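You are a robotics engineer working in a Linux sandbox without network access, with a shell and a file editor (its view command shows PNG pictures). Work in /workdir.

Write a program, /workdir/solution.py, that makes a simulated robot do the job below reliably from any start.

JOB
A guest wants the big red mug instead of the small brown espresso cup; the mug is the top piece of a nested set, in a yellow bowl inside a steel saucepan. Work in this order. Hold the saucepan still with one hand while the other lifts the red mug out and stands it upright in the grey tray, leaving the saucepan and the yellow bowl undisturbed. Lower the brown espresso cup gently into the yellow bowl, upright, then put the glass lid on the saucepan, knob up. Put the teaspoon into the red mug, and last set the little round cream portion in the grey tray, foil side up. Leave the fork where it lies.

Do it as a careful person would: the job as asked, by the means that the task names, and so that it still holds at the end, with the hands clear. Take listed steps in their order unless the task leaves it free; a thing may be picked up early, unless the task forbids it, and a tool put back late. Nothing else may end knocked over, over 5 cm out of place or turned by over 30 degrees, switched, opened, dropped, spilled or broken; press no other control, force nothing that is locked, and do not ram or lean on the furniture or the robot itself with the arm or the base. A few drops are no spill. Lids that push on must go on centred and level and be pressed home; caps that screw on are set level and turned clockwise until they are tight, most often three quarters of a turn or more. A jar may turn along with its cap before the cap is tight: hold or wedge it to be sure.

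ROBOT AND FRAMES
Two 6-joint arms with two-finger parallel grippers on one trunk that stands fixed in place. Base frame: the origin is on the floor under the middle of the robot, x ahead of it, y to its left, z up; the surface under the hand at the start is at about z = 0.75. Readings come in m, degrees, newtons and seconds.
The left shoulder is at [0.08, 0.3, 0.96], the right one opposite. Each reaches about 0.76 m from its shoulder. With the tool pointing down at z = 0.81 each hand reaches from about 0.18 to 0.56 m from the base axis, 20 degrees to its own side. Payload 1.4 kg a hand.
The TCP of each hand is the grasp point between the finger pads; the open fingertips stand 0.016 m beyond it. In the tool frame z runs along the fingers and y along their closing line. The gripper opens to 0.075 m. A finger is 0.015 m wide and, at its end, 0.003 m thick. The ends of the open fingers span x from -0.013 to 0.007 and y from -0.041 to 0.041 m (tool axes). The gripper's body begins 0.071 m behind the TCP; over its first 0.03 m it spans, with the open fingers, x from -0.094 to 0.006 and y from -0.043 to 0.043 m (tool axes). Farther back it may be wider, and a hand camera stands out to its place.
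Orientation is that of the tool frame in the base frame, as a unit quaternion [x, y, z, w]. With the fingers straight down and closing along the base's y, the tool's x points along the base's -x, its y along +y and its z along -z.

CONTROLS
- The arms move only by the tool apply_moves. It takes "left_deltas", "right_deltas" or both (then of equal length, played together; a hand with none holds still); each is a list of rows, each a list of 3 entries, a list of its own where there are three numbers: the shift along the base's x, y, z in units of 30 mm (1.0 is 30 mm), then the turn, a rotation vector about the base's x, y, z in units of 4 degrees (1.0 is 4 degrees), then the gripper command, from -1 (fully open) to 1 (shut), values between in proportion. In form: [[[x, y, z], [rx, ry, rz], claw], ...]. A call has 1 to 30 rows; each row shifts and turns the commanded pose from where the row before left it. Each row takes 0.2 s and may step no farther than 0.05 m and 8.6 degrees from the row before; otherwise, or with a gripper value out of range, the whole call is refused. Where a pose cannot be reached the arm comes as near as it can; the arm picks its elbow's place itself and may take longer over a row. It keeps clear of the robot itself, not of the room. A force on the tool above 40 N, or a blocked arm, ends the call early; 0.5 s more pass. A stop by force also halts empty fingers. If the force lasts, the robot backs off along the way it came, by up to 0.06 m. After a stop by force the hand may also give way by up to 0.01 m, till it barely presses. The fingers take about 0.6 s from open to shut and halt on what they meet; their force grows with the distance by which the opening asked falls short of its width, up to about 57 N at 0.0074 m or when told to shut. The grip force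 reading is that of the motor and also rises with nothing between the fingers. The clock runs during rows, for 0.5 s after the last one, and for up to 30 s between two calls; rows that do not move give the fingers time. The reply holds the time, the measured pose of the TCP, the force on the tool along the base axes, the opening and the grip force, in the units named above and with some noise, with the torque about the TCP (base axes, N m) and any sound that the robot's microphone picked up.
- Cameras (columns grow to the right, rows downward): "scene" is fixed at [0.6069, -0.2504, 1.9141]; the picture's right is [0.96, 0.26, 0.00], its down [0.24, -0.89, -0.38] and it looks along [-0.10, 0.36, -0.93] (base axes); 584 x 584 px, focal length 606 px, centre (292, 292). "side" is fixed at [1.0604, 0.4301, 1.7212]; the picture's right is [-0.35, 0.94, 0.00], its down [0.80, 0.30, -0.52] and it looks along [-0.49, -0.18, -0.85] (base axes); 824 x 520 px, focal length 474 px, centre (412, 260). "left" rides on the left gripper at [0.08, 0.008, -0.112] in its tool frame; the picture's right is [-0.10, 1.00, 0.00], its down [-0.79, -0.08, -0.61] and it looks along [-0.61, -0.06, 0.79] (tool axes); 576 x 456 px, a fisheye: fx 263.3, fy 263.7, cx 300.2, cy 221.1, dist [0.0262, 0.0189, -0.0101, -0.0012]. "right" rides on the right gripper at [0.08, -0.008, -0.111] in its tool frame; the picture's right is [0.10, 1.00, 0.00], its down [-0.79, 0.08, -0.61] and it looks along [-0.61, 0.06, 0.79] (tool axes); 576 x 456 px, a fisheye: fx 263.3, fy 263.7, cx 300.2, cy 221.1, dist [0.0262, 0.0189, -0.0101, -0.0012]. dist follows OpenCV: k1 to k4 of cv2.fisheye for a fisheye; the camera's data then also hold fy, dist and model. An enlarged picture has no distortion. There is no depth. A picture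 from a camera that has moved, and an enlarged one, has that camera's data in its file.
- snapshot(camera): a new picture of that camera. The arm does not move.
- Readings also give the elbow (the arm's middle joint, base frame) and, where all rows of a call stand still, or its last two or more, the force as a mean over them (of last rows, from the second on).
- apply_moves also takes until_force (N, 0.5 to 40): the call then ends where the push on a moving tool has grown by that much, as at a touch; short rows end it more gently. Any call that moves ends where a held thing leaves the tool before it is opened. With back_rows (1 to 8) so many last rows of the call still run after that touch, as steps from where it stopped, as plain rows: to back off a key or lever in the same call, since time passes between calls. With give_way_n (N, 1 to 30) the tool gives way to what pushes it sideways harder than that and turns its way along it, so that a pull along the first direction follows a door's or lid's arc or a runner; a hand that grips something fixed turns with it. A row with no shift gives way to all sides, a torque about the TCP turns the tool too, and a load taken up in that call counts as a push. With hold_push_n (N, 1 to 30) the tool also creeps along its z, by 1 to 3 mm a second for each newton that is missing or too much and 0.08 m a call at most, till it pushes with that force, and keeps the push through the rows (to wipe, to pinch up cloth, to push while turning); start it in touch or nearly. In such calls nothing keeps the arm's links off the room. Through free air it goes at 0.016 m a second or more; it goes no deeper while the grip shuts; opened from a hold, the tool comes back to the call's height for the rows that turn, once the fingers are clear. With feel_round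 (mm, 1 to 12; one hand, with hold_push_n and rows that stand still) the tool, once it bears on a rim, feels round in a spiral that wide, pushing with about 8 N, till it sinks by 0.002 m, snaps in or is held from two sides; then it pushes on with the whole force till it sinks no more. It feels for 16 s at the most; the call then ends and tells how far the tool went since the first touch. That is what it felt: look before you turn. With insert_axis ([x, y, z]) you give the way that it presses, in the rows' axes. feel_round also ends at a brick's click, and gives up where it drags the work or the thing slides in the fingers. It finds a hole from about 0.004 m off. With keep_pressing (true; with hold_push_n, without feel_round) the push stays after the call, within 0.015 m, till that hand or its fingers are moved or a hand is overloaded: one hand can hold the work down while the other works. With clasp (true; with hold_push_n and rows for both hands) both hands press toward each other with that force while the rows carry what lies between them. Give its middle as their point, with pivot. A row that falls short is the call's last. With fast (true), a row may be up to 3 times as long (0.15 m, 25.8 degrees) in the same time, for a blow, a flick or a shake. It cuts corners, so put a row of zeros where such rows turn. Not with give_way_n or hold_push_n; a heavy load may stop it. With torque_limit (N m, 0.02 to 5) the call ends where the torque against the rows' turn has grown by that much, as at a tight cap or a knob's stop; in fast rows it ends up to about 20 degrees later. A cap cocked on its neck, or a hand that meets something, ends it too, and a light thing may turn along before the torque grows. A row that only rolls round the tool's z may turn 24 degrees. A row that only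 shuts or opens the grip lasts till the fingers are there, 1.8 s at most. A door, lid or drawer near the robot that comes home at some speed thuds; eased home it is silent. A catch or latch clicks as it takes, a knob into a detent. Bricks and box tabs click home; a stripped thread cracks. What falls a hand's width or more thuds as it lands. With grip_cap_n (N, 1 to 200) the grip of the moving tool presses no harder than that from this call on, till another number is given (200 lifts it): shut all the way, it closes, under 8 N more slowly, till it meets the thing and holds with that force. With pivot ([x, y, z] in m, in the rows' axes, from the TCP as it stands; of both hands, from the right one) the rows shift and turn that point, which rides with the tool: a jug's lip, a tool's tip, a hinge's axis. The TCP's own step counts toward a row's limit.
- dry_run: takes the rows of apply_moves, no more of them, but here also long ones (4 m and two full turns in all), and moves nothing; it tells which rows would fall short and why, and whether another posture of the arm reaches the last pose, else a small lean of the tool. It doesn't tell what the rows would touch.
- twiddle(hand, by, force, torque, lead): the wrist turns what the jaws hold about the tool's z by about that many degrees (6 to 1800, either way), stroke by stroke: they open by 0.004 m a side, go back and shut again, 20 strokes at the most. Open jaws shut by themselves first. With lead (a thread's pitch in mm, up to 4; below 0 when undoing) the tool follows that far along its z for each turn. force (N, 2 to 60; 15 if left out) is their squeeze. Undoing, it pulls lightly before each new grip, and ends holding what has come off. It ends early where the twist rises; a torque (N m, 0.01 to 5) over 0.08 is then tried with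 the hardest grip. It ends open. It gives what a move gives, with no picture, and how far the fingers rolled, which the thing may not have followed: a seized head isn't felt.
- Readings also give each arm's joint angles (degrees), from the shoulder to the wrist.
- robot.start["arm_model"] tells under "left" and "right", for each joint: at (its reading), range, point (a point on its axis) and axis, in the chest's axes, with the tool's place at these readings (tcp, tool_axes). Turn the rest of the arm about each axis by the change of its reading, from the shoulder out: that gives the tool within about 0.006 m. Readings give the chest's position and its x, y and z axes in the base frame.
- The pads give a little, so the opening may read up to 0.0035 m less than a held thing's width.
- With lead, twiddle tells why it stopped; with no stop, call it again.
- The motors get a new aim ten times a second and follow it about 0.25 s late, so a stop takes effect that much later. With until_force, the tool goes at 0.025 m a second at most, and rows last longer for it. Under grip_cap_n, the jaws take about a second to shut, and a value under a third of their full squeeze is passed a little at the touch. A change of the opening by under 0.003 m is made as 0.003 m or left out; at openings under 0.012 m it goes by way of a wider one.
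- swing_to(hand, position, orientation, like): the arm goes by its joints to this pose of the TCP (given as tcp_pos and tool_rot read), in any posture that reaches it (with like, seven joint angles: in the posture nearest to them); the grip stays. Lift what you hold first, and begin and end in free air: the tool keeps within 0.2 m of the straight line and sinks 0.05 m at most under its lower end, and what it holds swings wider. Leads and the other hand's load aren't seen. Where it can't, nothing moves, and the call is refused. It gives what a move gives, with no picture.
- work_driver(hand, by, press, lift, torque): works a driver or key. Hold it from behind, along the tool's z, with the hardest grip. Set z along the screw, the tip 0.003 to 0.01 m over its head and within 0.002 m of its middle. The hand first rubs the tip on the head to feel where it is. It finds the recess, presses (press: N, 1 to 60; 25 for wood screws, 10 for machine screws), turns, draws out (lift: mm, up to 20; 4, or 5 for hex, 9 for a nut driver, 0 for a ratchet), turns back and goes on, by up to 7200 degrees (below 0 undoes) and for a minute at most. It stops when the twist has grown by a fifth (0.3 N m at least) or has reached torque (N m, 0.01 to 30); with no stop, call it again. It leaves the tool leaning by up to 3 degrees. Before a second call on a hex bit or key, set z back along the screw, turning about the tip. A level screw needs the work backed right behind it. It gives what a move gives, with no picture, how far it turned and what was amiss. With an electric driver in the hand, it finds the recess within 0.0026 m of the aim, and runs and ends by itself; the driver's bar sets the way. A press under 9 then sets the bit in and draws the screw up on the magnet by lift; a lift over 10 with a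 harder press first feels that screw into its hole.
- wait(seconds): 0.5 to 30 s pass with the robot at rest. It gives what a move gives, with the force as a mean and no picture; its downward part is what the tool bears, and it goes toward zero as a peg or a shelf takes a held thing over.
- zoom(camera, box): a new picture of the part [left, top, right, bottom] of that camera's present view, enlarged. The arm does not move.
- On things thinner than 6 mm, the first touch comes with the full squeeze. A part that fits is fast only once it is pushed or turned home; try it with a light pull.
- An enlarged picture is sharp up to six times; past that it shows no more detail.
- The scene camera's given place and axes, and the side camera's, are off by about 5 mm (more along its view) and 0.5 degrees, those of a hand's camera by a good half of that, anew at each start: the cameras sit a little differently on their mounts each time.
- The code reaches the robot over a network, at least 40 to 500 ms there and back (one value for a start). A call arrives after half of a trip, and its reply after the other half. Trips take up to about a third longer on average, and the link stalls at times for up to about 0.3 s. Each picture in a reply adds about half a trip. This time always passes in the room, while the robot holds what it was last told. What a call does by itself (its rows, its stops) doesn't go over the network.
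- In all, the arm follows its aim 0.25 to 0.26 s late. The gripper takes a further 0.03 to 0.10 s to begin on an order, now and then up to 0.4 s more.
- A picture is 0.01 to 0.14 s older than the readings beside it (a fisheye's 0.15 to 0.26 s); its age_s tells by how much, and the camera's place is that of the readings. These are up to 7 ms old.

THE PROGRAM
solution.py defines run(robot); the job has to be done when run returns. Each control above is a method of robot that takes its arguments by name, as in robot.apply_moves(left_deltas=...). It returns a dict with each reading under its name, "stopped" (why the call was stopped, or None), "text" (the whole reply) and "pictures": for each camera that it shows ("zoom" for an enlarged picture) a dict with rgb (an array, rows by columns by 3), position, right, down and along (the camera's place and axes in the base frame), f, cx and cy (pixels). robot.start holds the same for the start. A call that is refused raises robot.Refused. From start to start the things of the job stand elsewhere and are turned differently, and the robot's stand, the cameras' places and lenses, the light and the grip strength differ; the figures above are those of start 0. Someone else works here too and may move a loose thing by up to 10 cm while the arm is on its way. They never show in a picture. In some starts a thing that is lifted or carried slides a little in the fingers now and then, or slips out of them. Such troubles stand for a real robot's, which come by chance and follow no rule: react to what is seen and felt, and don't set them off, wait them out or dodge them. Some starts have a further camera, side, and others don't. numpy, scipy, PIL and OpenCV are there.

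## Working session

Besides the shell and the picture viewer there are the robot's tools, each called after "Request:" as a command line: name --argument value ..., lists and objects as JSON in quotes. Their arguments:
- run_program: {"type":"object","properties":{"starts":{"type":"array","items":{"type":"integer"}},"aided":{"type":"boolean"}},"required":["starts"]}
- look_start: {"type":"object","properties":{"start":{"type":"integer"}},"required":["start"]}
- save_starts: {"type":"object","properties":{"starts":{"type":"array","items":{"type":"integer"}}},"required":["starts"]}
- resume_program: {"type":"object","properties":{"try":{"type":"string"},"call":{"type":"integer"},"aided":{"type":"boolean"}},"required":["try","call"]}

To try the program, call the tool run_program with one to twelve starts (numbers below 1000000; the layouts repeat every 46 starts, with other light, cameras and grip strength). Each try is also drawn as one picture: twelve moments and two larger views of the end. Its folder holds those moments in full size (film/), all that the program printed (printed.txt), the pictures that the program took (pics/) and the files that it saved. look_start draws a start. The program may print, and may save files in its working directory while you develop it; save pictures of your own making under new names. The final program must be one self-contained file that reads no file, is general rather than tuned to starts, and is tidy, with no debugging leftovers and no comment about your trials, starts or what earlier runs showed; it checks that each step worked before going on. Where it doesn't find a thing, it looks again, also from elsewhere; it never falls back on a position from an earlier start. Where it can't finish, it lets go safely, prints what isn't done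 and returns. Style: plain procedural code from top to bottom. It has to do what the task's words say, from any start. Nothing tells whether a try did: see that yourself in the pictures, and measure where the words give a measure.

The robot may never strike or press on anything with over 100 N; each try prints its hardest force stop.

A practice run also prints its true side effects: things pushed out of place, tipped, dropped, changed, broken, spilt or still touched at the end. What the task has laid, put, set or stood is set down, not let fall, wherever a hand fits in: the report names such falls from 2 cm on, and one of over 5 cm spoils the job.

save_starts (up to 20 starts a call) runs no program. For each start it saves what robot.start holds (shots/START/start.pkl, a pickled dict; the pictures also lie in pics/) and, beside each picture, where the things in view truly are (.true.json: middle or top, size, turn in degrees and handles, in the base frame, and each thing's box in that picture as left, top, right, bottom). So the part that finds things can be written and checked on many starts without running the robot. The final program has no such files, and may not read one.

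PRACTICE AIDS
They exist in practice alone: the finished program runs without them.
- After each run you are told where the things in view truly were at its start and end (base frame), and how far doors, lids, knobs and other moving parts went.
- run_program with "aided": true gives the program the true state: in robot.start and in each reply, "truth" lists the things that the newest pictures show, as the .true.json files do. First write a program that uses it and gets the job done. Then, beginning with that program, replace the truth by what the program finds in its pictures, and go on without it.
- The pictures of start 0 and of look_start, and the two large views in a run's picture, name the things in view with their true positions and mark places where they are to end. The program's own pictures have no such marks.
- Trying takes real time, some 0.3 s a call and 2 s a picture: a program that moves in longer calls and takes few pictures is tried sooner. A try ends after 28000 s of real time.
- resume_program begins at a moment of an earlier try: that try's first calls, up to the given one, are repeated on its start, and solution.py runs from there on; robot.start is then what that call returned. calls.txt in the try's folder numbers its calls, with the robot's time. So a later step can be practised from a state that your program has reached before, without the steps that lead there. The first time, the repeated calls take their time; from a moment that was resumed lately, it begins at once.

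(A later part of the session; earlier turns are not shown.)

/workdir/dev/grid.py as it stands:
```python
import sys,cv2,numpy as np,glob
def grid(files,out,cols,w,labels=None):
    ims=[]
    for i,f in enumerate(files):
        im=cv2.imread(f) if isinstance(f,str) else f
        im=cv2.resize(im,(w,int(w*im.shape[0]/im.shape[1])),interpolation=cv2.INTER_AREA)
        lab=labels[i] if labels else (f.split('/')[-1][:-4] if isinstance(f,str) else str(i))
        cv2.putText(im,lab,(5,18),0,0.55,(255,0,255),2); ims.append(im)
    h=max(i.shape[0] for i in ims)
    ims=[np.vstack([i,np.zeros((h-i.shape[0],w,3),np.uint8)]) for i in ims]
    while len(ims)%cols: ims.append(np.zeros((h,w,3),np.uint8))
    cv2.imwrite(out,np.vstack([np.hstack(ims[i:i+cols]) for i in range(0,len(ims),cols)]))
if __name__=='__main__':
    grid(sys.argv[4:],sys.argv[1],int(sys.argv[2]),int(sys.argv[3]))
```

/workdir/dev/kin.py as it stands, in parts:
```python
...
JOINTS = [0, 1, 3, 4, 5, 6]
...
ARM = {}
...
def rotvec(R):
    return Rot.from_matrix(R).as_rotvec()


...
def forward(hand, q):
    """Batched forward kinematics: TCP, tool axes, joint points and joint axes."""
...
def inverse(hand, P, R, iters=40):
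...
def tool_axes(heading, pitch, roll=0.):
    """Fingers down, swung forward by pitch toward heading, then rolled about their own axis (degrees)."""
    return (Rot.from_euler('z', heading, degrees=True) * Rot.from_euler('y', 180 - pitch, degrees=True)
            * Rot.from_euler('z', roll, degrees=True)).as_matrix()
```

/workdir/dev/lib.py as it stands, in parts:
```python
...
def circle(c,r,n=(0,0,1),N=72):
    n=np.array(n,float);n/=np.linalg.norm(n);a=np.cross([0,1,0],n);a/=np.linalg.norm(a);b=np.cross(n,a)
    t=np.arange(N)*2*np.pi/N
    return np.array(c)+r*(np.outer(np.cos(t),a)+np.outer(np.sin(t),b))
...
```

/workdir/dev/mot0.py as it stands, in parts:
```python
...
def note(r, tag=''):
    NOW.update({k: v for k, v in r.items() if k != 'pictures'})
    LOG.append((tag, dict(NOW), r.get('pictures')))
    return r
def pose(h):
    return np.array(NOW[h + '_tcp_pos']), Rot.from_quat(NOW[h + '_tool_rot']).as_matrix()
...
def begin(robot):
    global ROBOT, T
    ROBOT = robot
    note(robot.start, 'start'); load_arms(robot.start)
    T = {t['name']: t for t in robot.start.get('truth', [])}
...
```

Request:
run_program --starts '[25]' --aided true

```text
start 25: the program ran to its end; ended at 53 s after 47 calls; force stops 1, the hardest at 40 N; side effects: none; picture: runs/009_start25/film.png
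truly, at the start (base frame, m): saucepan middle [0.467, 0.13, 0.799], turned 180.0 degrees; red mug middle [0.526, 0.13, 0.823], turned -180.0 degrees; spoon tray middle [0.458, -0.26, 0.764], turned 110.0 degrees; yellow bowl middle [0.544, 0.13, 0.785], turned -180.0 degrees; espresso cup middle [0.475, 0.43, 0.78], turned -53.0 degrees; saucepan lid middle [0.818, 0.35, 0.779], turned -11.0 degrees; teaspoon middle [0.315, 0.349, 0.755], turned 168.0 degrees; cream portion middle [0.413, -0.006, 0.759], turned 170.0 degrees; fork middle [0.75, -0.15, 0.756], turned -180.0 degrees
truly, at the end (base frame, m): saucepan middle [0.467, 0.13, 0.799], turned 180.0 degrees; red mug middle [0.526, 0.13, 0.823], turned -180.0 degrees; spoon tray middle [0.458, -0.26, 0.764], turned 110.0 degrees; yellow bowl middle [0.544, 0.13, 0.785], turned -180.0 degrees; espresso cup middle [0.475, 0.43, 0.78], turned -53.0 degrees; saucepan lid middle [0.838, 0.353, 0.779], turned -11.0 degrees; teaspoon middle [0.315, 0.349, 0.755], turned 168.0 degrees; cream portion middle [0.413, -0.006, 0.759], turned 170.0 degrees; fork middle [0.75, -0.15, 0.756], turned -180.0 degrees
t t=37.4 n=8 err [ 0.7 -3.9 26.3] [ 7.  -4.2 -3.3] F [-6.5, -0.8, 3.3] w 0.0 0.0 None ['left hand out of reach, approached as far as the arm can: row 8 (row 8: the arm is stretched; short by 0.008 m and 6.0 degrees)']
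 left t=38.2 n=2 err [-12.7  -3.8  13.7] [ 5.4  1.  -2.7] F [-0.1, -0.7, -0.8] w 0.0 0.1 None ['left hand out of reach, approached as far as the arm can: row 1 (row 1: the arm is stretched; short by 0.019 m and 3.0 degrees)']
rows [0 0 0] {'hold_push_n': 10, 'insert_axis': [0, 0, -1]} t 40.5 [0.7564, 0.3442, 0.7778] [12.4, 0.4, -1.4] stopped in row 8 (left hand): the force on the tool passed its limit at 40 N (the readings are from after the stop); the commanded pose is now the measured one ['stops so far: 1, the hardest at 40 N', 'stopped in row 8 (left hand): the force on the tool passed its limit at 40 N (the readings are from after the stop); the commanded pose is now the measured one']
   truth saucepan lid [0.84, 0.353, 0.779] -10.0 0 [0.75, 0.808]
rows [-30.  -2.  -0.] {'hold_push_n': 10, 'insert_axis': [0, 0, -1]} t 43.2 [0.7497, 0.3431, 0.7762] [13.3, 1.6, 0.1] None ['stops so far: 1, the hardest at 40 N']
   truth saucepan lid [0.84, 0.353, 0.779] -10.0 0 [0.75, 0.808]
rows [ 0.  0. 80.] {} t 44.6 [0.7254, 0.3421, 0.8121] [-1.2, 0.2, -2.6] None ['stops so far: 1, the hardest at 40 N']
   truth saucepan lid [0.839, 0.353, 0.779] -10.0 0 [0.75, 0.808]
 left t=45.7 n=3 err [-21.2  -4.6  17.9] [ 2.7 -0.7 -1.4] F [-5.7, -1.0, 2.6] w 0.0 0.1 None ['left hand out of reach, approached as far as the arm can: row 2 (row 2: the arm is stretched; short by 0.007 m and 1.0 degrees)', 'stops so far: 1, the hardest at 40 N']
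 left t=46.4 n=2 err [-29.6  -5.1  14.5] [ 2.2  2.9 -1. ] F [-0.8, -0.3, -1.8] w 0.0 0.0 None ['left hand out of reach, approached as far as the arm can: row 1 (row 1: the arm is stretched; short by 0.022 m and 1.0 degrees)', 'stops so far: 1, the hardest at 40 N']
rows [0 0 0] {'hold_push_n': 10, 'insert_axis': [0, 0, -1]} t 48.6 [0.7707, 0.3461, 0.8122] [-11.5, 0.0, 1.7] None ['stops so far: 1, the hardest at 40 N']
   truth saucepan lid [0.839, 0.353, 0.779] -10.0 0 [0.75, 0.808]
rows [-30.  -2.  -0.] {'hold_push_n': 10, 'insert_axis': [0, 0, -1]} t 51.3 [0.7486, 0.3445, 0.7725] [12.6, -1.3, -0.7] None ['stops so far: 1, the hardest at 40 N']
   truth saucepan lid [0.839, 0.353, 0.779] -10.0 0 [0.75, 0.808]
rows [ 0.  0. 80.] {} t 52.7 [0.7374, 0.3444, 0.8302] [-6.9, -1.1, -1.9] None ['stops so far: 1, the hardest at 40 N']
```

```bash
cd /workdir; d=$(ls -d runs/* | tail -1); grep -v '^ left' $d/printed.txt | sed "s/{.*}//" | cut -c1-250 | head -16;  python3 dev/grid.py dev/g1.png 3 600 $d/pics/*zoom.png
```

```text
grip left 0.0 t 7.9 0.0 0.0 [0.5486, 0.3306, 0.9471]
   truth saucepan lid [0.818, 0.35, 0.779] -11.0 0 [0.75, 0.808]
rows [0 0 0]  t 13.2 [0.732, 0.3439, 0.7846] [-6.1, 0.7, 6.2] None []
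   truth saucepan lid [0.831, 0.351, 0.779] -10.0 0 [0.75, 0.808]
rows [-30.  -2.  -0.]  t 15.9 [0.7285, 0.3439, 0.7763] [10.0, 0.2, 6.4] None []
   truth saucepan lid [0.839, 0.352, 0.779] -10.0 0 [0.75, 0.808]
rows [ 0.  0. 80.]  t 17.4 [0.6882, 0.3405, 0.7833] [6.3, 0.8, -3.0] None []
   truth saucepan lid [0.839, 0.352, 0.779] -10.0 0 [0.75, 0.808]
rows [0 0 0]  t 23.0 [0.7865, 0.3485, 0.7993] [-8.9, 0.8, 5.4] None []
   truth saucepan lid [0.85, 0.353, 0.779] -10.0 0 [0.75, 0.808]
rows [-30.  -2.  -0.]  t 25.7 [0.7767, 0.3483, 0.7942] [5.9, 0.3, 3.2] None []
   truth saucepan lid [0.851, 0.353, 0.779] -10.0 0 [0.75, 0.808]
rows [ 0.  0. 80.]  t 27.1 [0.7441, 0.3475, 0.7908] [6.1, 0.5, -5.0] None []
   truth saucepan lid [0.85, 0.353, 0.779] -10.0 0 [0.75, 0.808]
rows [0 0 0]  t 30.9 [0.7593, 0.3462, 0.7884] [-8.2, 0.2, 4.7] None []
   truth saucepan lid [0.855, 0.353, 0.779] -10.0 0 [0.75, 0.808]
```

View /workdir/dev/g1.png

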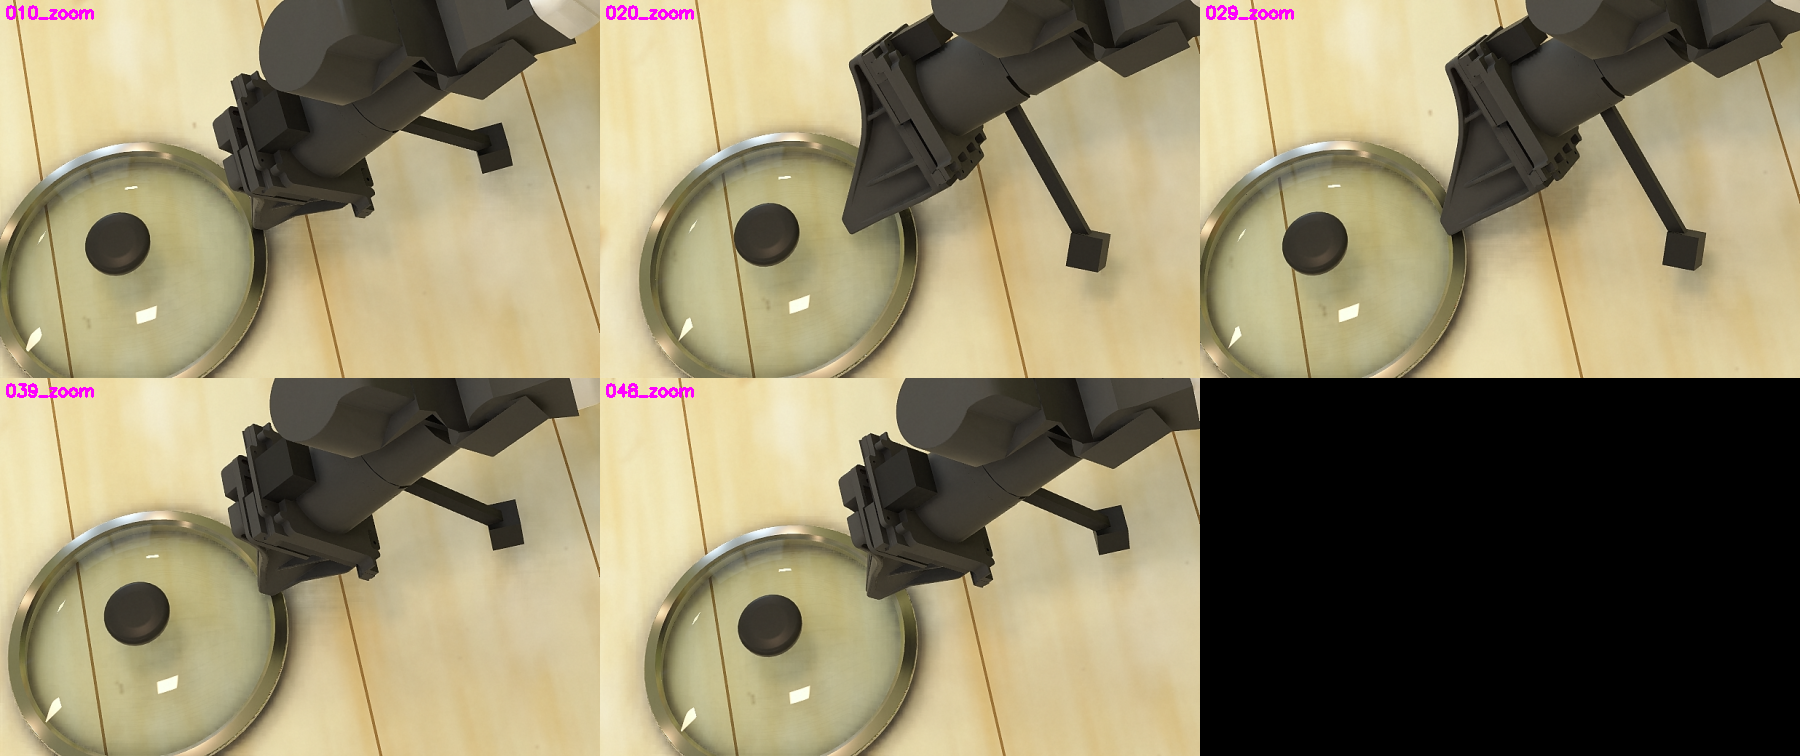

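```bash
cd /workdir; sed "s/{.*}//" runs/009_start25/printed.txt | cut -c1-200 | sed -n 19,32p
```

```text
   truth saucepan lid [0.85, 0.353, 0.779] -10.0 0 [0.75, 0.808]
 left t=28.0 n=1 err [-2.2  0.3 -1.6] [-0.2  0.4  0.1] F [6.1, 0.4, -3.6] w 0.0 0.1 None []
 left t=28.7 n=1 err [ 4.8 -0.5 25.8] [-0.1 -1.5  0.1] F [-8.7, 0.6, 3.1] w 0.0 0.1 None []
rows [0 0 0]  t 30.9 [0.7593, 0.3462, 0.7884] [-8.2, 0.2, 4.7] None []
   truth saucepan lid [0.855, 0.353, 0.779] -10.0 0 [0.75, 0.808]
rows [-30.  -2.  -0.]  t 33.6 [0.7523, 0.3458, 0.7853] [7.5, -0.6, 1.3] None []
   truth saucepan lid [0.855, 0.353, 0.779] -10.0 0 [0.75, 0.808]
rows [ 0.  0. 80.]  t 35.0 [0.7217, 0.3452, 0.7951] [7.0, -0.3, -4.3] None []
   truth saucepan lid [0.839, 0.353, 0.779] -10.0 0 [0.75, 0.808]
 left t=37.4 n=8 err [ 0.7 -3.9 26.3] [ 7.  -4.2 -3.3] F [-6.5, -0.8, 3.3] w 0.0 0.0 None ['left hand out of reach, approached as far as the arm can: row 8 (row 8: the arm is stretched; short by 0.008
 left t=38.2 n=2 err [-12.7  -3.8  13.7] [ 5.4  1.  -2.7] F [-0.1, -0.7, -0.8] w 0.0 0.1 None ['left hand out of reach, approached as far as the arm can: row 1 (row 1: the arm is stretched; short by 0
rows [0 0 0]  t 40.5 [0.7564, 0.3442, 0.7778] [12.4, 0.4, -1.4] stopped in row 8 (left hand): the force on the tool passed its limit at 40 N (the readings are from after the stop); the commanded pose 
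   truth saucepan lid [0.84, 0.353, 0.779] -10.0 0 [0.75, 0.808]
rows [-30.  -2.  -0.]  t 43.2 [0.7497, 0.3431, 0.7762] [13.3, 1.6, 0.1] None ['stops so far: 1, the hardest at 40 N']
```

```bash
cd /workdir; cat > dev/x4.py <<'E'
def run(robot):
    begin(robot)
    rng=np.random.default_rng(0)
    C={h:pose(h) for h in('left','right')};D=[]
    def go(Q,n,ease):
        kw={}
        for h in C:
            p,R=forward(h,Q[h])[:2];p,R=p[0],R[0];d=p-C[h][0];w=rotvec(R@C[h][1].T)
            s=np.linspace(0,1,n+1);s=np.diff(1-(1-s)**2 if ease else s)
            kw[h+'_deltas']=[[(d*k/.03).tolist(),(np.degrees(w)*k/4).tolist(),-1] for k in s];C[h]=p,R
        r=note(robot.apply_moves(**kw))
        if r['stopped'] or 'out of reach' in r['text']: print(r['text'])
        D.append({h:(Q[h].copy(),np.array(r[h+'_joint angles'])[JOINTS],pose(h),r[h+'_ft_force'],r[h+'_wrist_torque']) for h in C})
    for r_,z,pitch in((0.33,0.93,0),(0.5,0.97,25),(0.68,0.95,62)):
        Q0={h:inverse(h,[0.06+r_,0.33 if h=='left' else -0.33,z],tool_axes(0,pitch))[0][0] for h in C}
        go(Q0,20,True)
        for i in range(22):
            big=i%11>=6
            go({h:Q0[h]+np.radians(rng.uniform(-1,1,6)*(3 if big else 1.2)) for h in C},6 if big else 2,big)
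    pickle.dump((ARM,D),open('id.pkl','wb'))
E
cat dev/kin.py dev/mot0.py dev/x4.py > solution.py
```

```text
(no output)
```

Request:
run_program --starts '[1,2,3]'

```text
start 1: the program ran to its end; ended at 105 s after 69 calls; force stops 0; side effects: none; picture: runs/010_start1/film.png
truly, at the start (base frame, m): saucepan middle [0.517, 0.18, 0.799], turned 180.0 degrees; red mug middle [0.576, 0.18, 0.823], turned -180.0 degrees; spoon tray middle [0.465, -0.161, 0.764], turned 52.0 degrees; yellow bowl middle [0.594, 0.18, 0.785], turned -180.0 degrees; espresso cup middle [0.501, 0.39, 0.78], turned 77.0 degrees; saucepan lid middle [0.77, 0.391, 0.779], turned 178.0 degrees; teaspoon middle [0.304, 0.36, 0.755], turned -103.0 degrees; cream portion middle [0.465, 0.051, 0.759], turned 158.0 degrees; fork middle [0.8, -0.1, 0.756], turned -180.0 degrees
truly, at the end (base frame, m): saucepan middle [0.517, 0.18, 0.799], turned 180.0 degrees; red mug middle [0.576, 0.18, 0.823], turned -180.0 degrees; spoon tray middle [0.465, -0.161, 0.764], turned 52.0 degrees; yellow bowl middle [0.594, 0.18, 0.785], turned -180.0 degrees; espresso cup middle [0.501, 0.39, 0.78], turned 77.0 degrees; saucepan lid middle [0.77, 0.391, 0.779], turned 178.0 degrees; teaspoon middle [0.304, 0.36, 0.755], turned -103.0 degrees; cream portion middle [0.465, 0.051, 0.759], turned 158.0 degrees; fork middle [0.8, -0.1, 0.756], turned -180.0 degrees

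start 2: the program ran to its end; ended at 127 s after 69 calls; force stops 0; side effects: none; picture: runs/010_start2/film.png
truly, at the start (base frame, m): saucepan middle [0.517, 0.13, 0.799], turned 180.0 degrees; red mug middle [0.576, 0.13, 0.823], turned -180.0 degrees; spoon tray middle [0.514, -0.22, 0.764], turned -5.0 degrees; yellow bowl middle [0.594, 0.13, 0.785], turned -180.0 degrees; espresso cup middle [0.448, 0.441, 0.78], turned -1.0 degrees; saucepan lid middle [0.661, 0.394, 0.779], turned 97.0 degrees; teaspoon middle [0.312, 0.439, 0.755], turned 139.0 degrees; cream portion middle [0.343, -0.058, 0.759], turned 58.0 degrees; fork middle [0.8, -0.15, 0.756], turned -180.0 degrees
truly, at the end (base frame, m): saucepan middle [0.517, 0.13, 0.799], turned 180.0 degrees; red mug middle [0.576, 0.13, 0.823], turned -180.0 degrees; spoon tray middle [0.514, -0.22, 0.764], turned -5.0 degrees; yellow bowl middle [0.594, 0.13, 0.785], turned -180.0 degrees; espresso cup middle [0.448, 0.441, 0.78], turned -1.0 degrees; saucepan lid middle [0.661, 0.394, 0.779], turned 97.0 degrees; teaspoon middle [0.312, 0.439, 0.755], turned 139.0 degrees; cream portion middle [0.343, -0.058, 0.759], turned 58.0 degrees; fork middle [0.8, -0.15, 0.756], turned -180.0 degrees

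start 3: the program ran to its end; ended at 108 s after 69 calls; force stops 0; side effects: none; picture: runs/010_start3/film.png
truly, at the start (base frame, m): saucepan middle [0.467, 0.13, 0.799], turned 180.0 degrees; red mug middle [0.526, 0.13, 0.823], turned -180.0 degrees; spoon tray middle [0.526, -0.116, 0.764], turned 3.0 degrees; yellow bowl middle [0.544, 0.13, 0.785], turned -180.0 degrees; espresso cup middle [0.468, 0.314, 0.78], turned -88.0 degrees; saucepan lid middle [0.804, 0.316, 0.779], turned 28.0 degrees; teaspoon middle [0.242, 0.351, 0.755], turned 118.0 degrees; cream portion middle [0.309, -0.086, 0.759], turned -32.0 degrees; fork middle [0.75, -0.15, 0.756], turned -180.0 degrees
truly, at the end (base frame, m): saucepan middle [0.467, 0.13, 0.799], turned 180.0 degrees; red mug middle [0.526, 0.13, 0.823], turned -180.0 degrees; spoon tray middle [0.526, -0.116, 0.764], turned 3.0 degrees; yellow bowl middle [0.544, 0.13, 0.785], turned -180.0 degrees; espresso cup middle [0.468, 0.314, 0.78], turned -88.0 degrees; saucepan lid middle [0.804, 0.316, 0.779], turned 28.0 degrees; teaspoon middle [0.242, 0.351, 0.755], turned 118.0 degrees; cream portion middle [0.309, -0.086, 0.759], turned -32.0 degrees; fork middle [0.75, -0.15, 0.756], turned -180.0 degrees
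```

```bash
cd /workdir/dev; cat > e7.py <<'E'
import pickle,glob,numpy as np,kin
np.set_printoptions(precision=2,suppress=True,linewidth=200)
import matplotlib
E
cat > e7.py <<'E'
import pickle,glob,numpy as np,kin,cv2
np.set_printoptions(precision=2,suppress=True,linewidth=200)
im=np.full((6*170,6*300,3),255,np.uint8);row=0
for f in sorted(glob.glob('../runs/*/id.pkl')):
    A,D=pickle.load(open(f,'rb'));kin.ARM.update(A)
    for h in('left','right'):
        qc=np.degrees([d[h][0] for d in D]);qm=np.array([d[h][1] for d in D]);e=qc-qm;dq=np.diff(qm,axis=0,prepend=qm[:1])
        for k in range(3):
            s=slice(k*23+1,k*23+23);up=np.array([np.median(e[s,j][dq[s,j]>.25]) for j in range(6)]);dn=np.array([np.median(e[s,j][dq[s,j]<-.25]) for j in range(6)])
            sd=[np.std(np.r_[e[s,j][dq[s,j]>.25]-up[j],e[s,j][dq[s,j]<-.25]-dn[j]]) for j in range(6)]
            print(f[8:18],h[0],k,'d',(up-dn)/2,'g',(up+dn)/2,'sd',np.array(sd))
        for j in range(6):
            cv2.line(im,(j*300,row*170+85),(j*300+290,row*170+85),(200,200,200));cv2.line(im,(j*300+150,row*170),(j*300+150,row*170+165),(200,200,200))
            for i in range(1,len(e)):
                if i%23: cv2.circle(im,(int(j*300+150+np.clip(dq[i,j],-5,5)*28),int(row*170+85-e[i,j]*60)),2,[(255,0,0),(0,160,0),(0,0,255)][i//23],-1)
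        row+=1
cv2.imwrite('g1.png',im)
E
python3 e7.py
```

```text
010_start1 l 0 d [0.22 0.55 0.31 0.14 0.36 0.3 ] g [ 0.05 -0.07 -0.05  0.08 -0.04 -0.07] sd [0.1  0.14 0.25 0.15 0.12 0.16]
010_start1 l 1 d [0.18 0.6  0.21 0.19 0.31 0.25] g [ 0.13 -0.21 -0.03 -0.02  0.15 -0.07] sd [0.08 0.32 0.4  0.26 0.13 0.14]
010_start1 l 2 d [ 0.15  0.77 -0.02  0.25  0.24  0.3 ] g [ 0.19 -0.59  0.34  0.02  0.13 -0.1 ] sd [0.1  0.3  0.65 0.43 0.23 0.12]
010_start1 r 0 d [0.22 0.63 0.34 0.12 0.27 0.24] g [-0.08  0.02 -0.31  0.04 -0.01 -0.02] sd [0.12 0.13 0.27 0.19 0.17 0.14]
010_start1 r 1 d [0.26 0.71 0.05 0.13 0.23 0.18] g [-0.15  0.16 -0.78  0.25 -0.11 -0.09] sd [0.1  0.19 0.38 0.2  0.15 0.16]
010_start1 r 2 d [0.2  0.9  0.17 0.25 0.22 0.18] g [-0.16  0.05 -0.79  0.54 -0.1   0.08] sd [0.07 0.26 0.46 0.36 0.17 0.13]
010_start2 l 0 d [0.21 0.66 0.35 0.24 0.35 0.3 ] g [-0.03 -0.2   0.06 -0.04  0.09 -0.03] sd [0.1  0.17 0.25 0.23 0.14 0.15]
010_start2 l 1 d [ 0.19  0.57 -0.03  0.28  0.28  0.3 ] g [ 0.12 -0.19  0.29 -0.2   0.12  0.04] sd [0.09 0.29 0.38 0.29 0.17 0.14]
010_start2 l 2 d [0.17 0.82 0.18 0.07 0.27 0.24] g [ 0.16 -0.57  0.65 -0.42  0.17 -0.07] sd [0.12 0.47 0.61 0.32 0.16 0.15]
010_start2 r 0 d [0.27 0.54 0.33 0.17 0.32 0.28] g [ 0.02 -0.01 -0.21  0.09  0.08 -0.05] sd [0.1  0.18 0.14 0.2  0.14 0.13]
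010_start2 r 1 d [ 0.21  0.56 -0.01  0.19  0.29  0.17] g [ 0.02  0.1  -0.26  0.18  0.04  0.01] sd [0.15 0.47 0.6  0.33 0.13 0.14]
010_start2 r 2 d [0.19 0.84 0.28 0.28 0.23 0.21] g [-0.05  0.27 -0.84  0.18  0.04  0.02] sd [0.11 0.32 0.5  0.34 0.15 0.08]
010_start3 l 0 d [0.22 0.63 0.39 0.14 0.3  0.25] g [ 0.04 -0.03 -0.3   0.18 -0.01 -0.04] sd [0.08 0.15 0.21 0.16 0.14 0.12]
010_start3 l 1 d [0.21 0.59 0.04 0.09 0.35 0.27] g [ 0.22 -0.14 -0.28  0.2   0.16  0.01] sd [0.08 0.26 0.31 0.27 0.16 0.19]
010_start3 l 2 d [0.21 0.83 0.13 0.31 0.3  0.19] g [ 0.17 -0.24 -0.14  0.16  0.29 -0.12] sd [0.08 0.22 0.39 0.21 0.2  0.11]
010_start3 r 0 d [0.16 0.62 0.27 0.12 0.33 0.27] g [ 0.08  0.16 -0.16  0.02  0.09  0.07] sd [0.11 0.2  0.2  0.13 0.16 0.15]
010_start3 r 1 d [0.17 0.69 0.34 0.09 0.31 0.32] g [-0.02  0.18 -0.8   0.38 -0.03  0.17] sd [0.08 0.17 0.35 0.27 0.14 0.16]
010_start3 r 2 d [0.17 0.99 0.08 0.25 0.36 0.36] g [-0.04 -0.1  -0.33 -0.08 -0.02 -0.02] sd [0.08 0.21 0.33 0.31 0.16 0.1 ]
```

View /workdir/dev/g1.png

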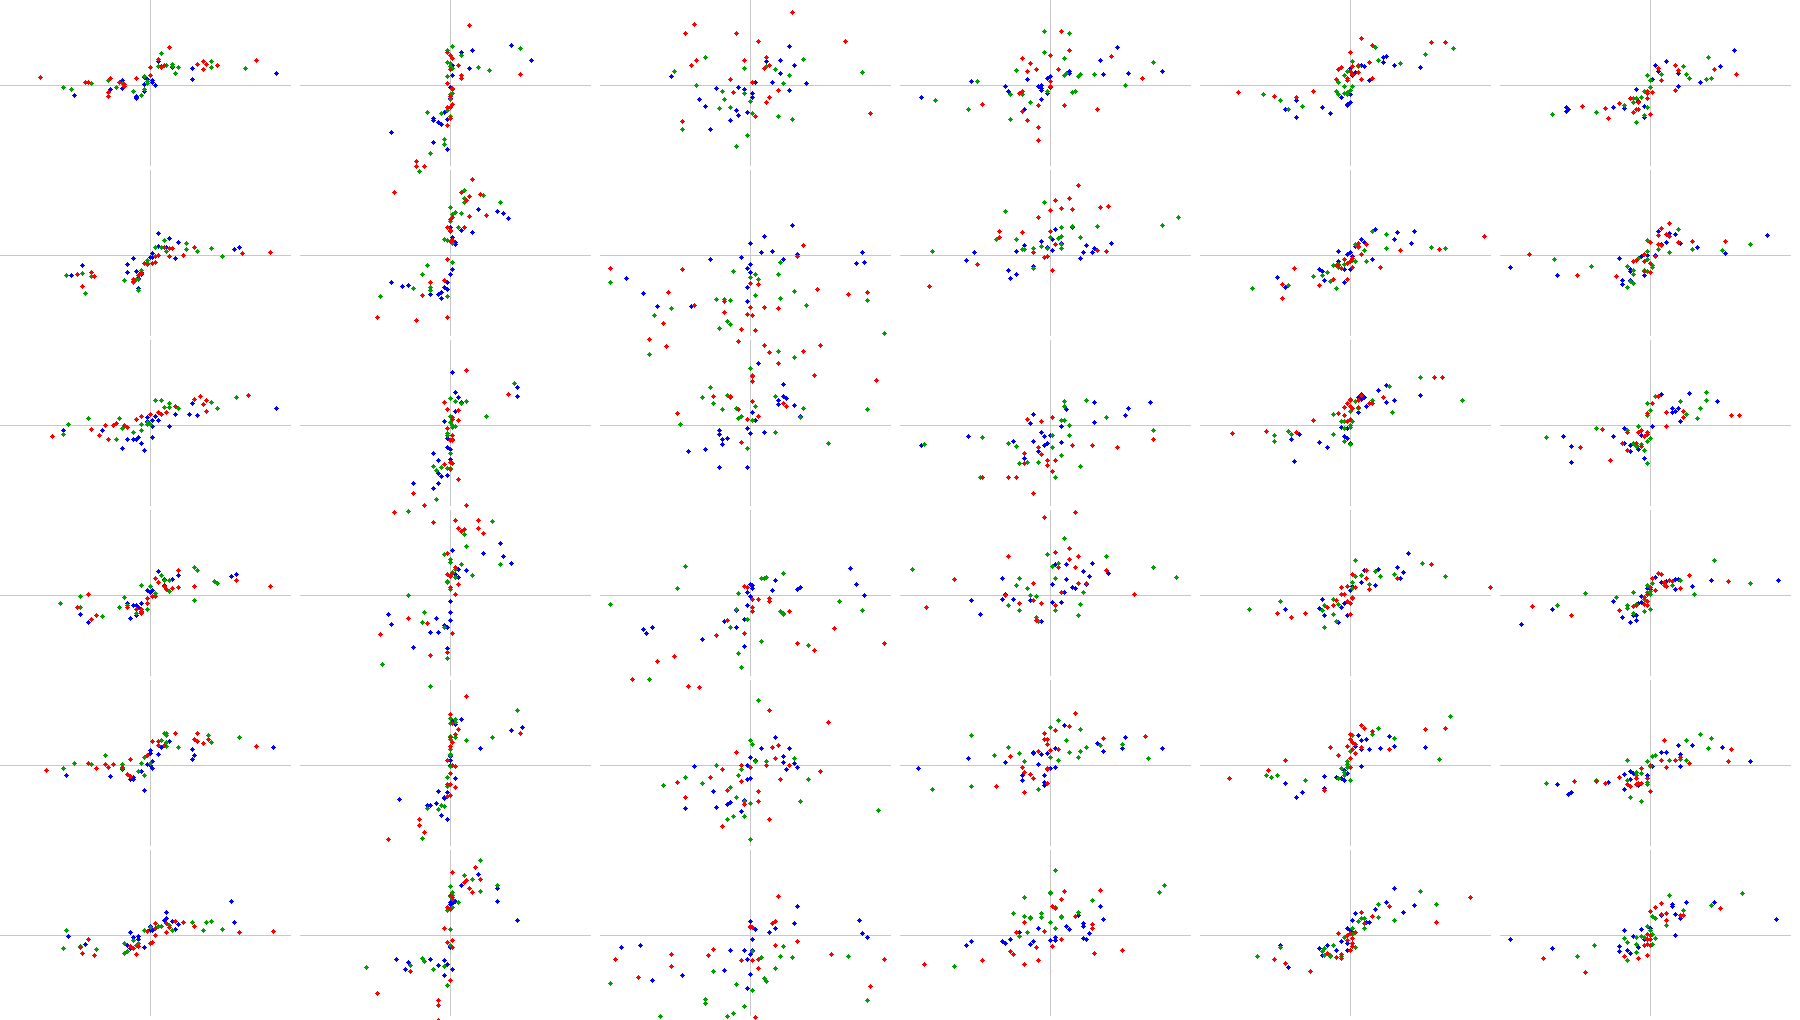

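```bash
cd /workdir; ls; ls dev; cat dev/kin.py; cat dev/mot0.py
```

```text
dev
pics
runs
shots
solution.py
start0
cal0.npy
e1.py
e2.py
e3.py
e4.py
e5.py
e6.py
e7.py
g1.png
g2.png
grid.py
gt.py
kin.py
lib.py
m0.png
m1.png
m2.png
m3.png
mont.py
mot0.py
tab.py
tab.txt
x1.py
x2.py
x3.py
x4.py
import numpy as np
from scipy.spatial.transform import Rotation as Rot

JOINTS = [0, 1, 3, 4, 5, 6]
UP = np.array([0., 0., 1.])
ARM = {}


def unit(v):
    v = np.asarray(v, float)
    return v / np.linalg.norm(v, axis=-1, keepdims=True)


def turn(v):
    return Rot.from_rotvec(v).as_matrix()


def rotvec(R):
    return Rot.from_matrix(R).as_rotvec()


def load_arms(start):
    chest = np.array(start['chest position'])
    for hand in ('left', 'right'):
        m = start['arm_model'][hand]
        u, _, vt = np.linalg.svd(np.array(m['tool_axes']).T)
        ARM[hand] = dict(at=np.radians(m['at'])[JOINTS], limits=np.radians(m['range'])[JOINTS],
                         point=np.array(m['point'])[JOINTS] + chest, axis=unit(np.array(m['axis'])[JOINTS]),
                         tcp=np.array(m['tcp']) + chest, R=u @ vt)


def forward(hand, q):
    """Batched forward kinematics: TCP, tool axes, joint points and joint axes."""
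    a = ARM[hand]
    q = np.atleast_2d(q)
    R = np.tile(np.eye(3), (len(q), 1, 1))
    t = np.zeros((len(q), 3))
    points, axes = [], []
    for j in range(6):
        points.append(R @ a['point'][j] + t)
        axes.append(R @ a['axis'][j])
        R = R @ turn(np.outer(q[:, j] - a['at'][j], a['axis'][j]))
        t = points[-1] - R @ a['point'][j]
    return R @ a['tcp'] + t, R @ a['R'], np.stack(points, 1), np.stack(axes, 1)


def inverse(hand, P, R, iters=40):
    a = ARM[hand]
    P = np.atleast_2d(P)
    R = np.reshape(R, (-1, 3, 3))
    q = np.tile(a['at'], (len(P), 1))
    wrist = P - R @ np.array([.044, 0, .17]) - a['point'][0]
    bearing = np.arctan2(wrist[:, 1], wrist[:, 0])
    q[:, 0] = bearing * a['axis'][0][2]
    side = -np.einsum('nij,nj->ni', R.transpose(0, 2, 1), np.c_[np.sin(bearing), -np.cos(bearing), 0 * bearing])
    q[:, 5] = np.clip(np.arctan2(side[:, 0], side[:, 1]) * np.sign(a['axis'][5] @ a['R'][:, 2]), -2, 2)
    lo, hi = a['limits'].T.copy()
    lo[2] = np.radians(14)
    for _ in range(iters):
        p, r, pts, ax = forward(hand, q)
        e = np.c_[P - p, .2 * rotvec(R @ r.transpose(0, 2, 1))]
        J = np.concatenate([np.cross(ax, p[:, None] - pts), .2 * ax], 2)
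        dq = np.linalg.solve(J @ J.transpose(0, 2, 1) + 2e-4 * np.eye(6), (J @ e[..., None]))[..., 0]
        dq *= np.minimum(1, .4 / (np.abs(dq).max(1, keepdims=True) + 1e-9))
        q = np.clip(q + dq, lo, hi)
    return q, np.linalg.norm(e, axis=1)


def tool_axes(heading, pitch, roll=0.):
    """Fingers down, swung forward by pitch toward heading, then rolled about their own axis (degrees)."""
    return (Rot.from_euler('z', heading, degrees=True) * Rot.from_euler('y', 180 - pitch, degrees=True)
            * Rot.from_euler('z', roll, degrees=True)).as_matrix()

import pickle, time
NOW = {}
CLAW = {'left': -1., 'right': -1.}
LOG = []
def note(r, tag=''):
    NOW.update({k: v for k, v in r.items() if k != 'pictures'})
    LOG.append((tag, dict(NOW), r.get('pictures')))
    return r
def pose(h):
    return np.array(NOW[h + '_tcp_pos']), Rot.from_quat(NOW[h + '_tool_rot']).as_matrix()
def move(h, P, R, step=0.03, hold=0, tag='', **kw):
    p, r = pose(h)
    d, w = np.array(P) - p, rotvec(R @ r.T)
    n = int(max(1, np.ceil(np.linalg.norm(d) / step), np.ceil(np.degrees(np.linalg.norm(w)) / 7)))
    rows = [[(d / n / .03).tolist(), (np.degrees(w) / n / 4).tolist(), CLAW[h]]] * n + [[[0,0,0],[0,0,0],CLAW[h]]] * hold
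    for i in range(0, len(rows), 30):
        rep = note(ROBOT.apply_moves(**{h + '_deltas': rows[i:i + 30]}, **kw), 'move' + tag)
    p, r = pose(h)
    extra = [l for l in rep['text'].split('\n') if not l.startswith(('left_', 'right_', 'chest', 'time')) and 'allow a turn' not in l]
    print('%s %s t=%.1f n=%d err' % (tag, h, NOW['time'], n), np.round((p - P) * 1000, 1), np.round(np.degrees(rotvec(r @ R.T)), 1), 'F', NOW[h + '_ft_force'], 'w', NOW[h+'_gripper_width'], NOW[h+'_grasp_force'], rep['stopped'], extra)
    return rep
def grip(h, width, **kw):
    CLAW[h] = float(np.clip(1 - 2 * width / .075, -1, 1))
    rep = note(ROBOT.apply_moves(**{h + '_deltas': [[[0,0,0],[0,0,0],CLAW[h]]] * 3}, **kw), 'grip')
    print('grip', h, width, 't', NOW['time'], NOW[h + '_gripper_width'], NOW[h + '_grasp_force'], NOW[h + '_tcp_pos'])
def snap(c, tag=''):
    return note(ROBOT.snapshot(camera=c), tag)['pictures'][c]
def pinhole(p, X):
    d = np.asarray(X) - p['position']
    return p['cx'] + p['f']*(d@p['right'])/(d@p['along']), p['cy'] + p['f']*(d@p['down'])/(d@p['along'])
def zoom_at(c, X, size, tag=''):
    p = ROBOT.start['pictures'][c]
    u, v = pinhole(p, X); h = size / 2 * p['f'] / np.linalg.norm(np.array(X) - p['position'])
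    try:
        return note(ROBOT.zoom(camera=c, box=[int(u-h), int(v-h), int(u+h), int(v+h)]), tag)
    except ROBOT.Refused as e:
        print('zoom refused', e)
def bearing(h, X):
    d = np.array(X)[:2] - ARM[h]['point'][0][:2]
    return np.degrees(np.arctan2(d[1], d[0]))
def begin(robot):
    global ROBOT, T
    ROBOT = robot
    note(robot.start, 'start'); load_arms(robot.start)
    T = {t['name']: t for t in robot.start.get('truth', [])}
def finish():
    pickle.dump(LOG, open('log.pkl', 'wb'))
def fishuv(p, X):
    d = np.asarray(X) - p['position']; x, y, z = d@p['right'], d@p['down'], d@p['along']
    r = np.hypot(x, y); th = np.arctan2(r, z); k = p['dist']; td = th*(1+k[0]*th**2+k[1]*th**4+k[2]*th**6+k[3]*th**8)
    return p['cx']+p['f']*td*x/r, p['cy']+p['f']*td*y/r
def hzoom(h, X, size, tag=''):
    p = snap(h, tag); u, v = fishuv(p, X); s = np.arctan(size/2/np.linalg.norm(X-p['position']))*p['f']
    return note(ROBOT.zoom(camera=h, box=[max(0,int(u-s)), max(0,int(v-s)), min(576,int(u+s)), min(456,int(v+s))]), tag)
def camera_to(h, C, heading, pitch, roll=0):
    R = tool_axes(heading, pitch, roll)
    return np.array(C) - R @ [0.08, 0, -0.112], R
def truth(n, fresh=True):
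    if fresh: snap('scene')
    for t in NOW.get('truth', []):
        if t['name'] == n: T[n] = t
    t = T[n]; print('   truth', n, t['centre'], t['yaw'], t['tilt'], t['foot_top_z']); return np.array(t['centre'])
def rows(h, d, n=1, **kw):
    rep = note(ROBOT.apply_moves(**{h + '_deltas': [[(np.array(d)/n/.03).tolist(), [0,0,0], CLAW[h]]]*n}, **kw))
    extra = [l for l in rep['text'].split('\n') if not l.startswith(('left_', 'right_', 'chest', 'time')) and 'allow a turn' not in l]
    print('rows', np.round(np.array(d)*1000), kw, 't', NOW['time'], NOW[h+'_tcp_pos'], NOW[h+'_ft_force'], rep['stopped'], extra)
```

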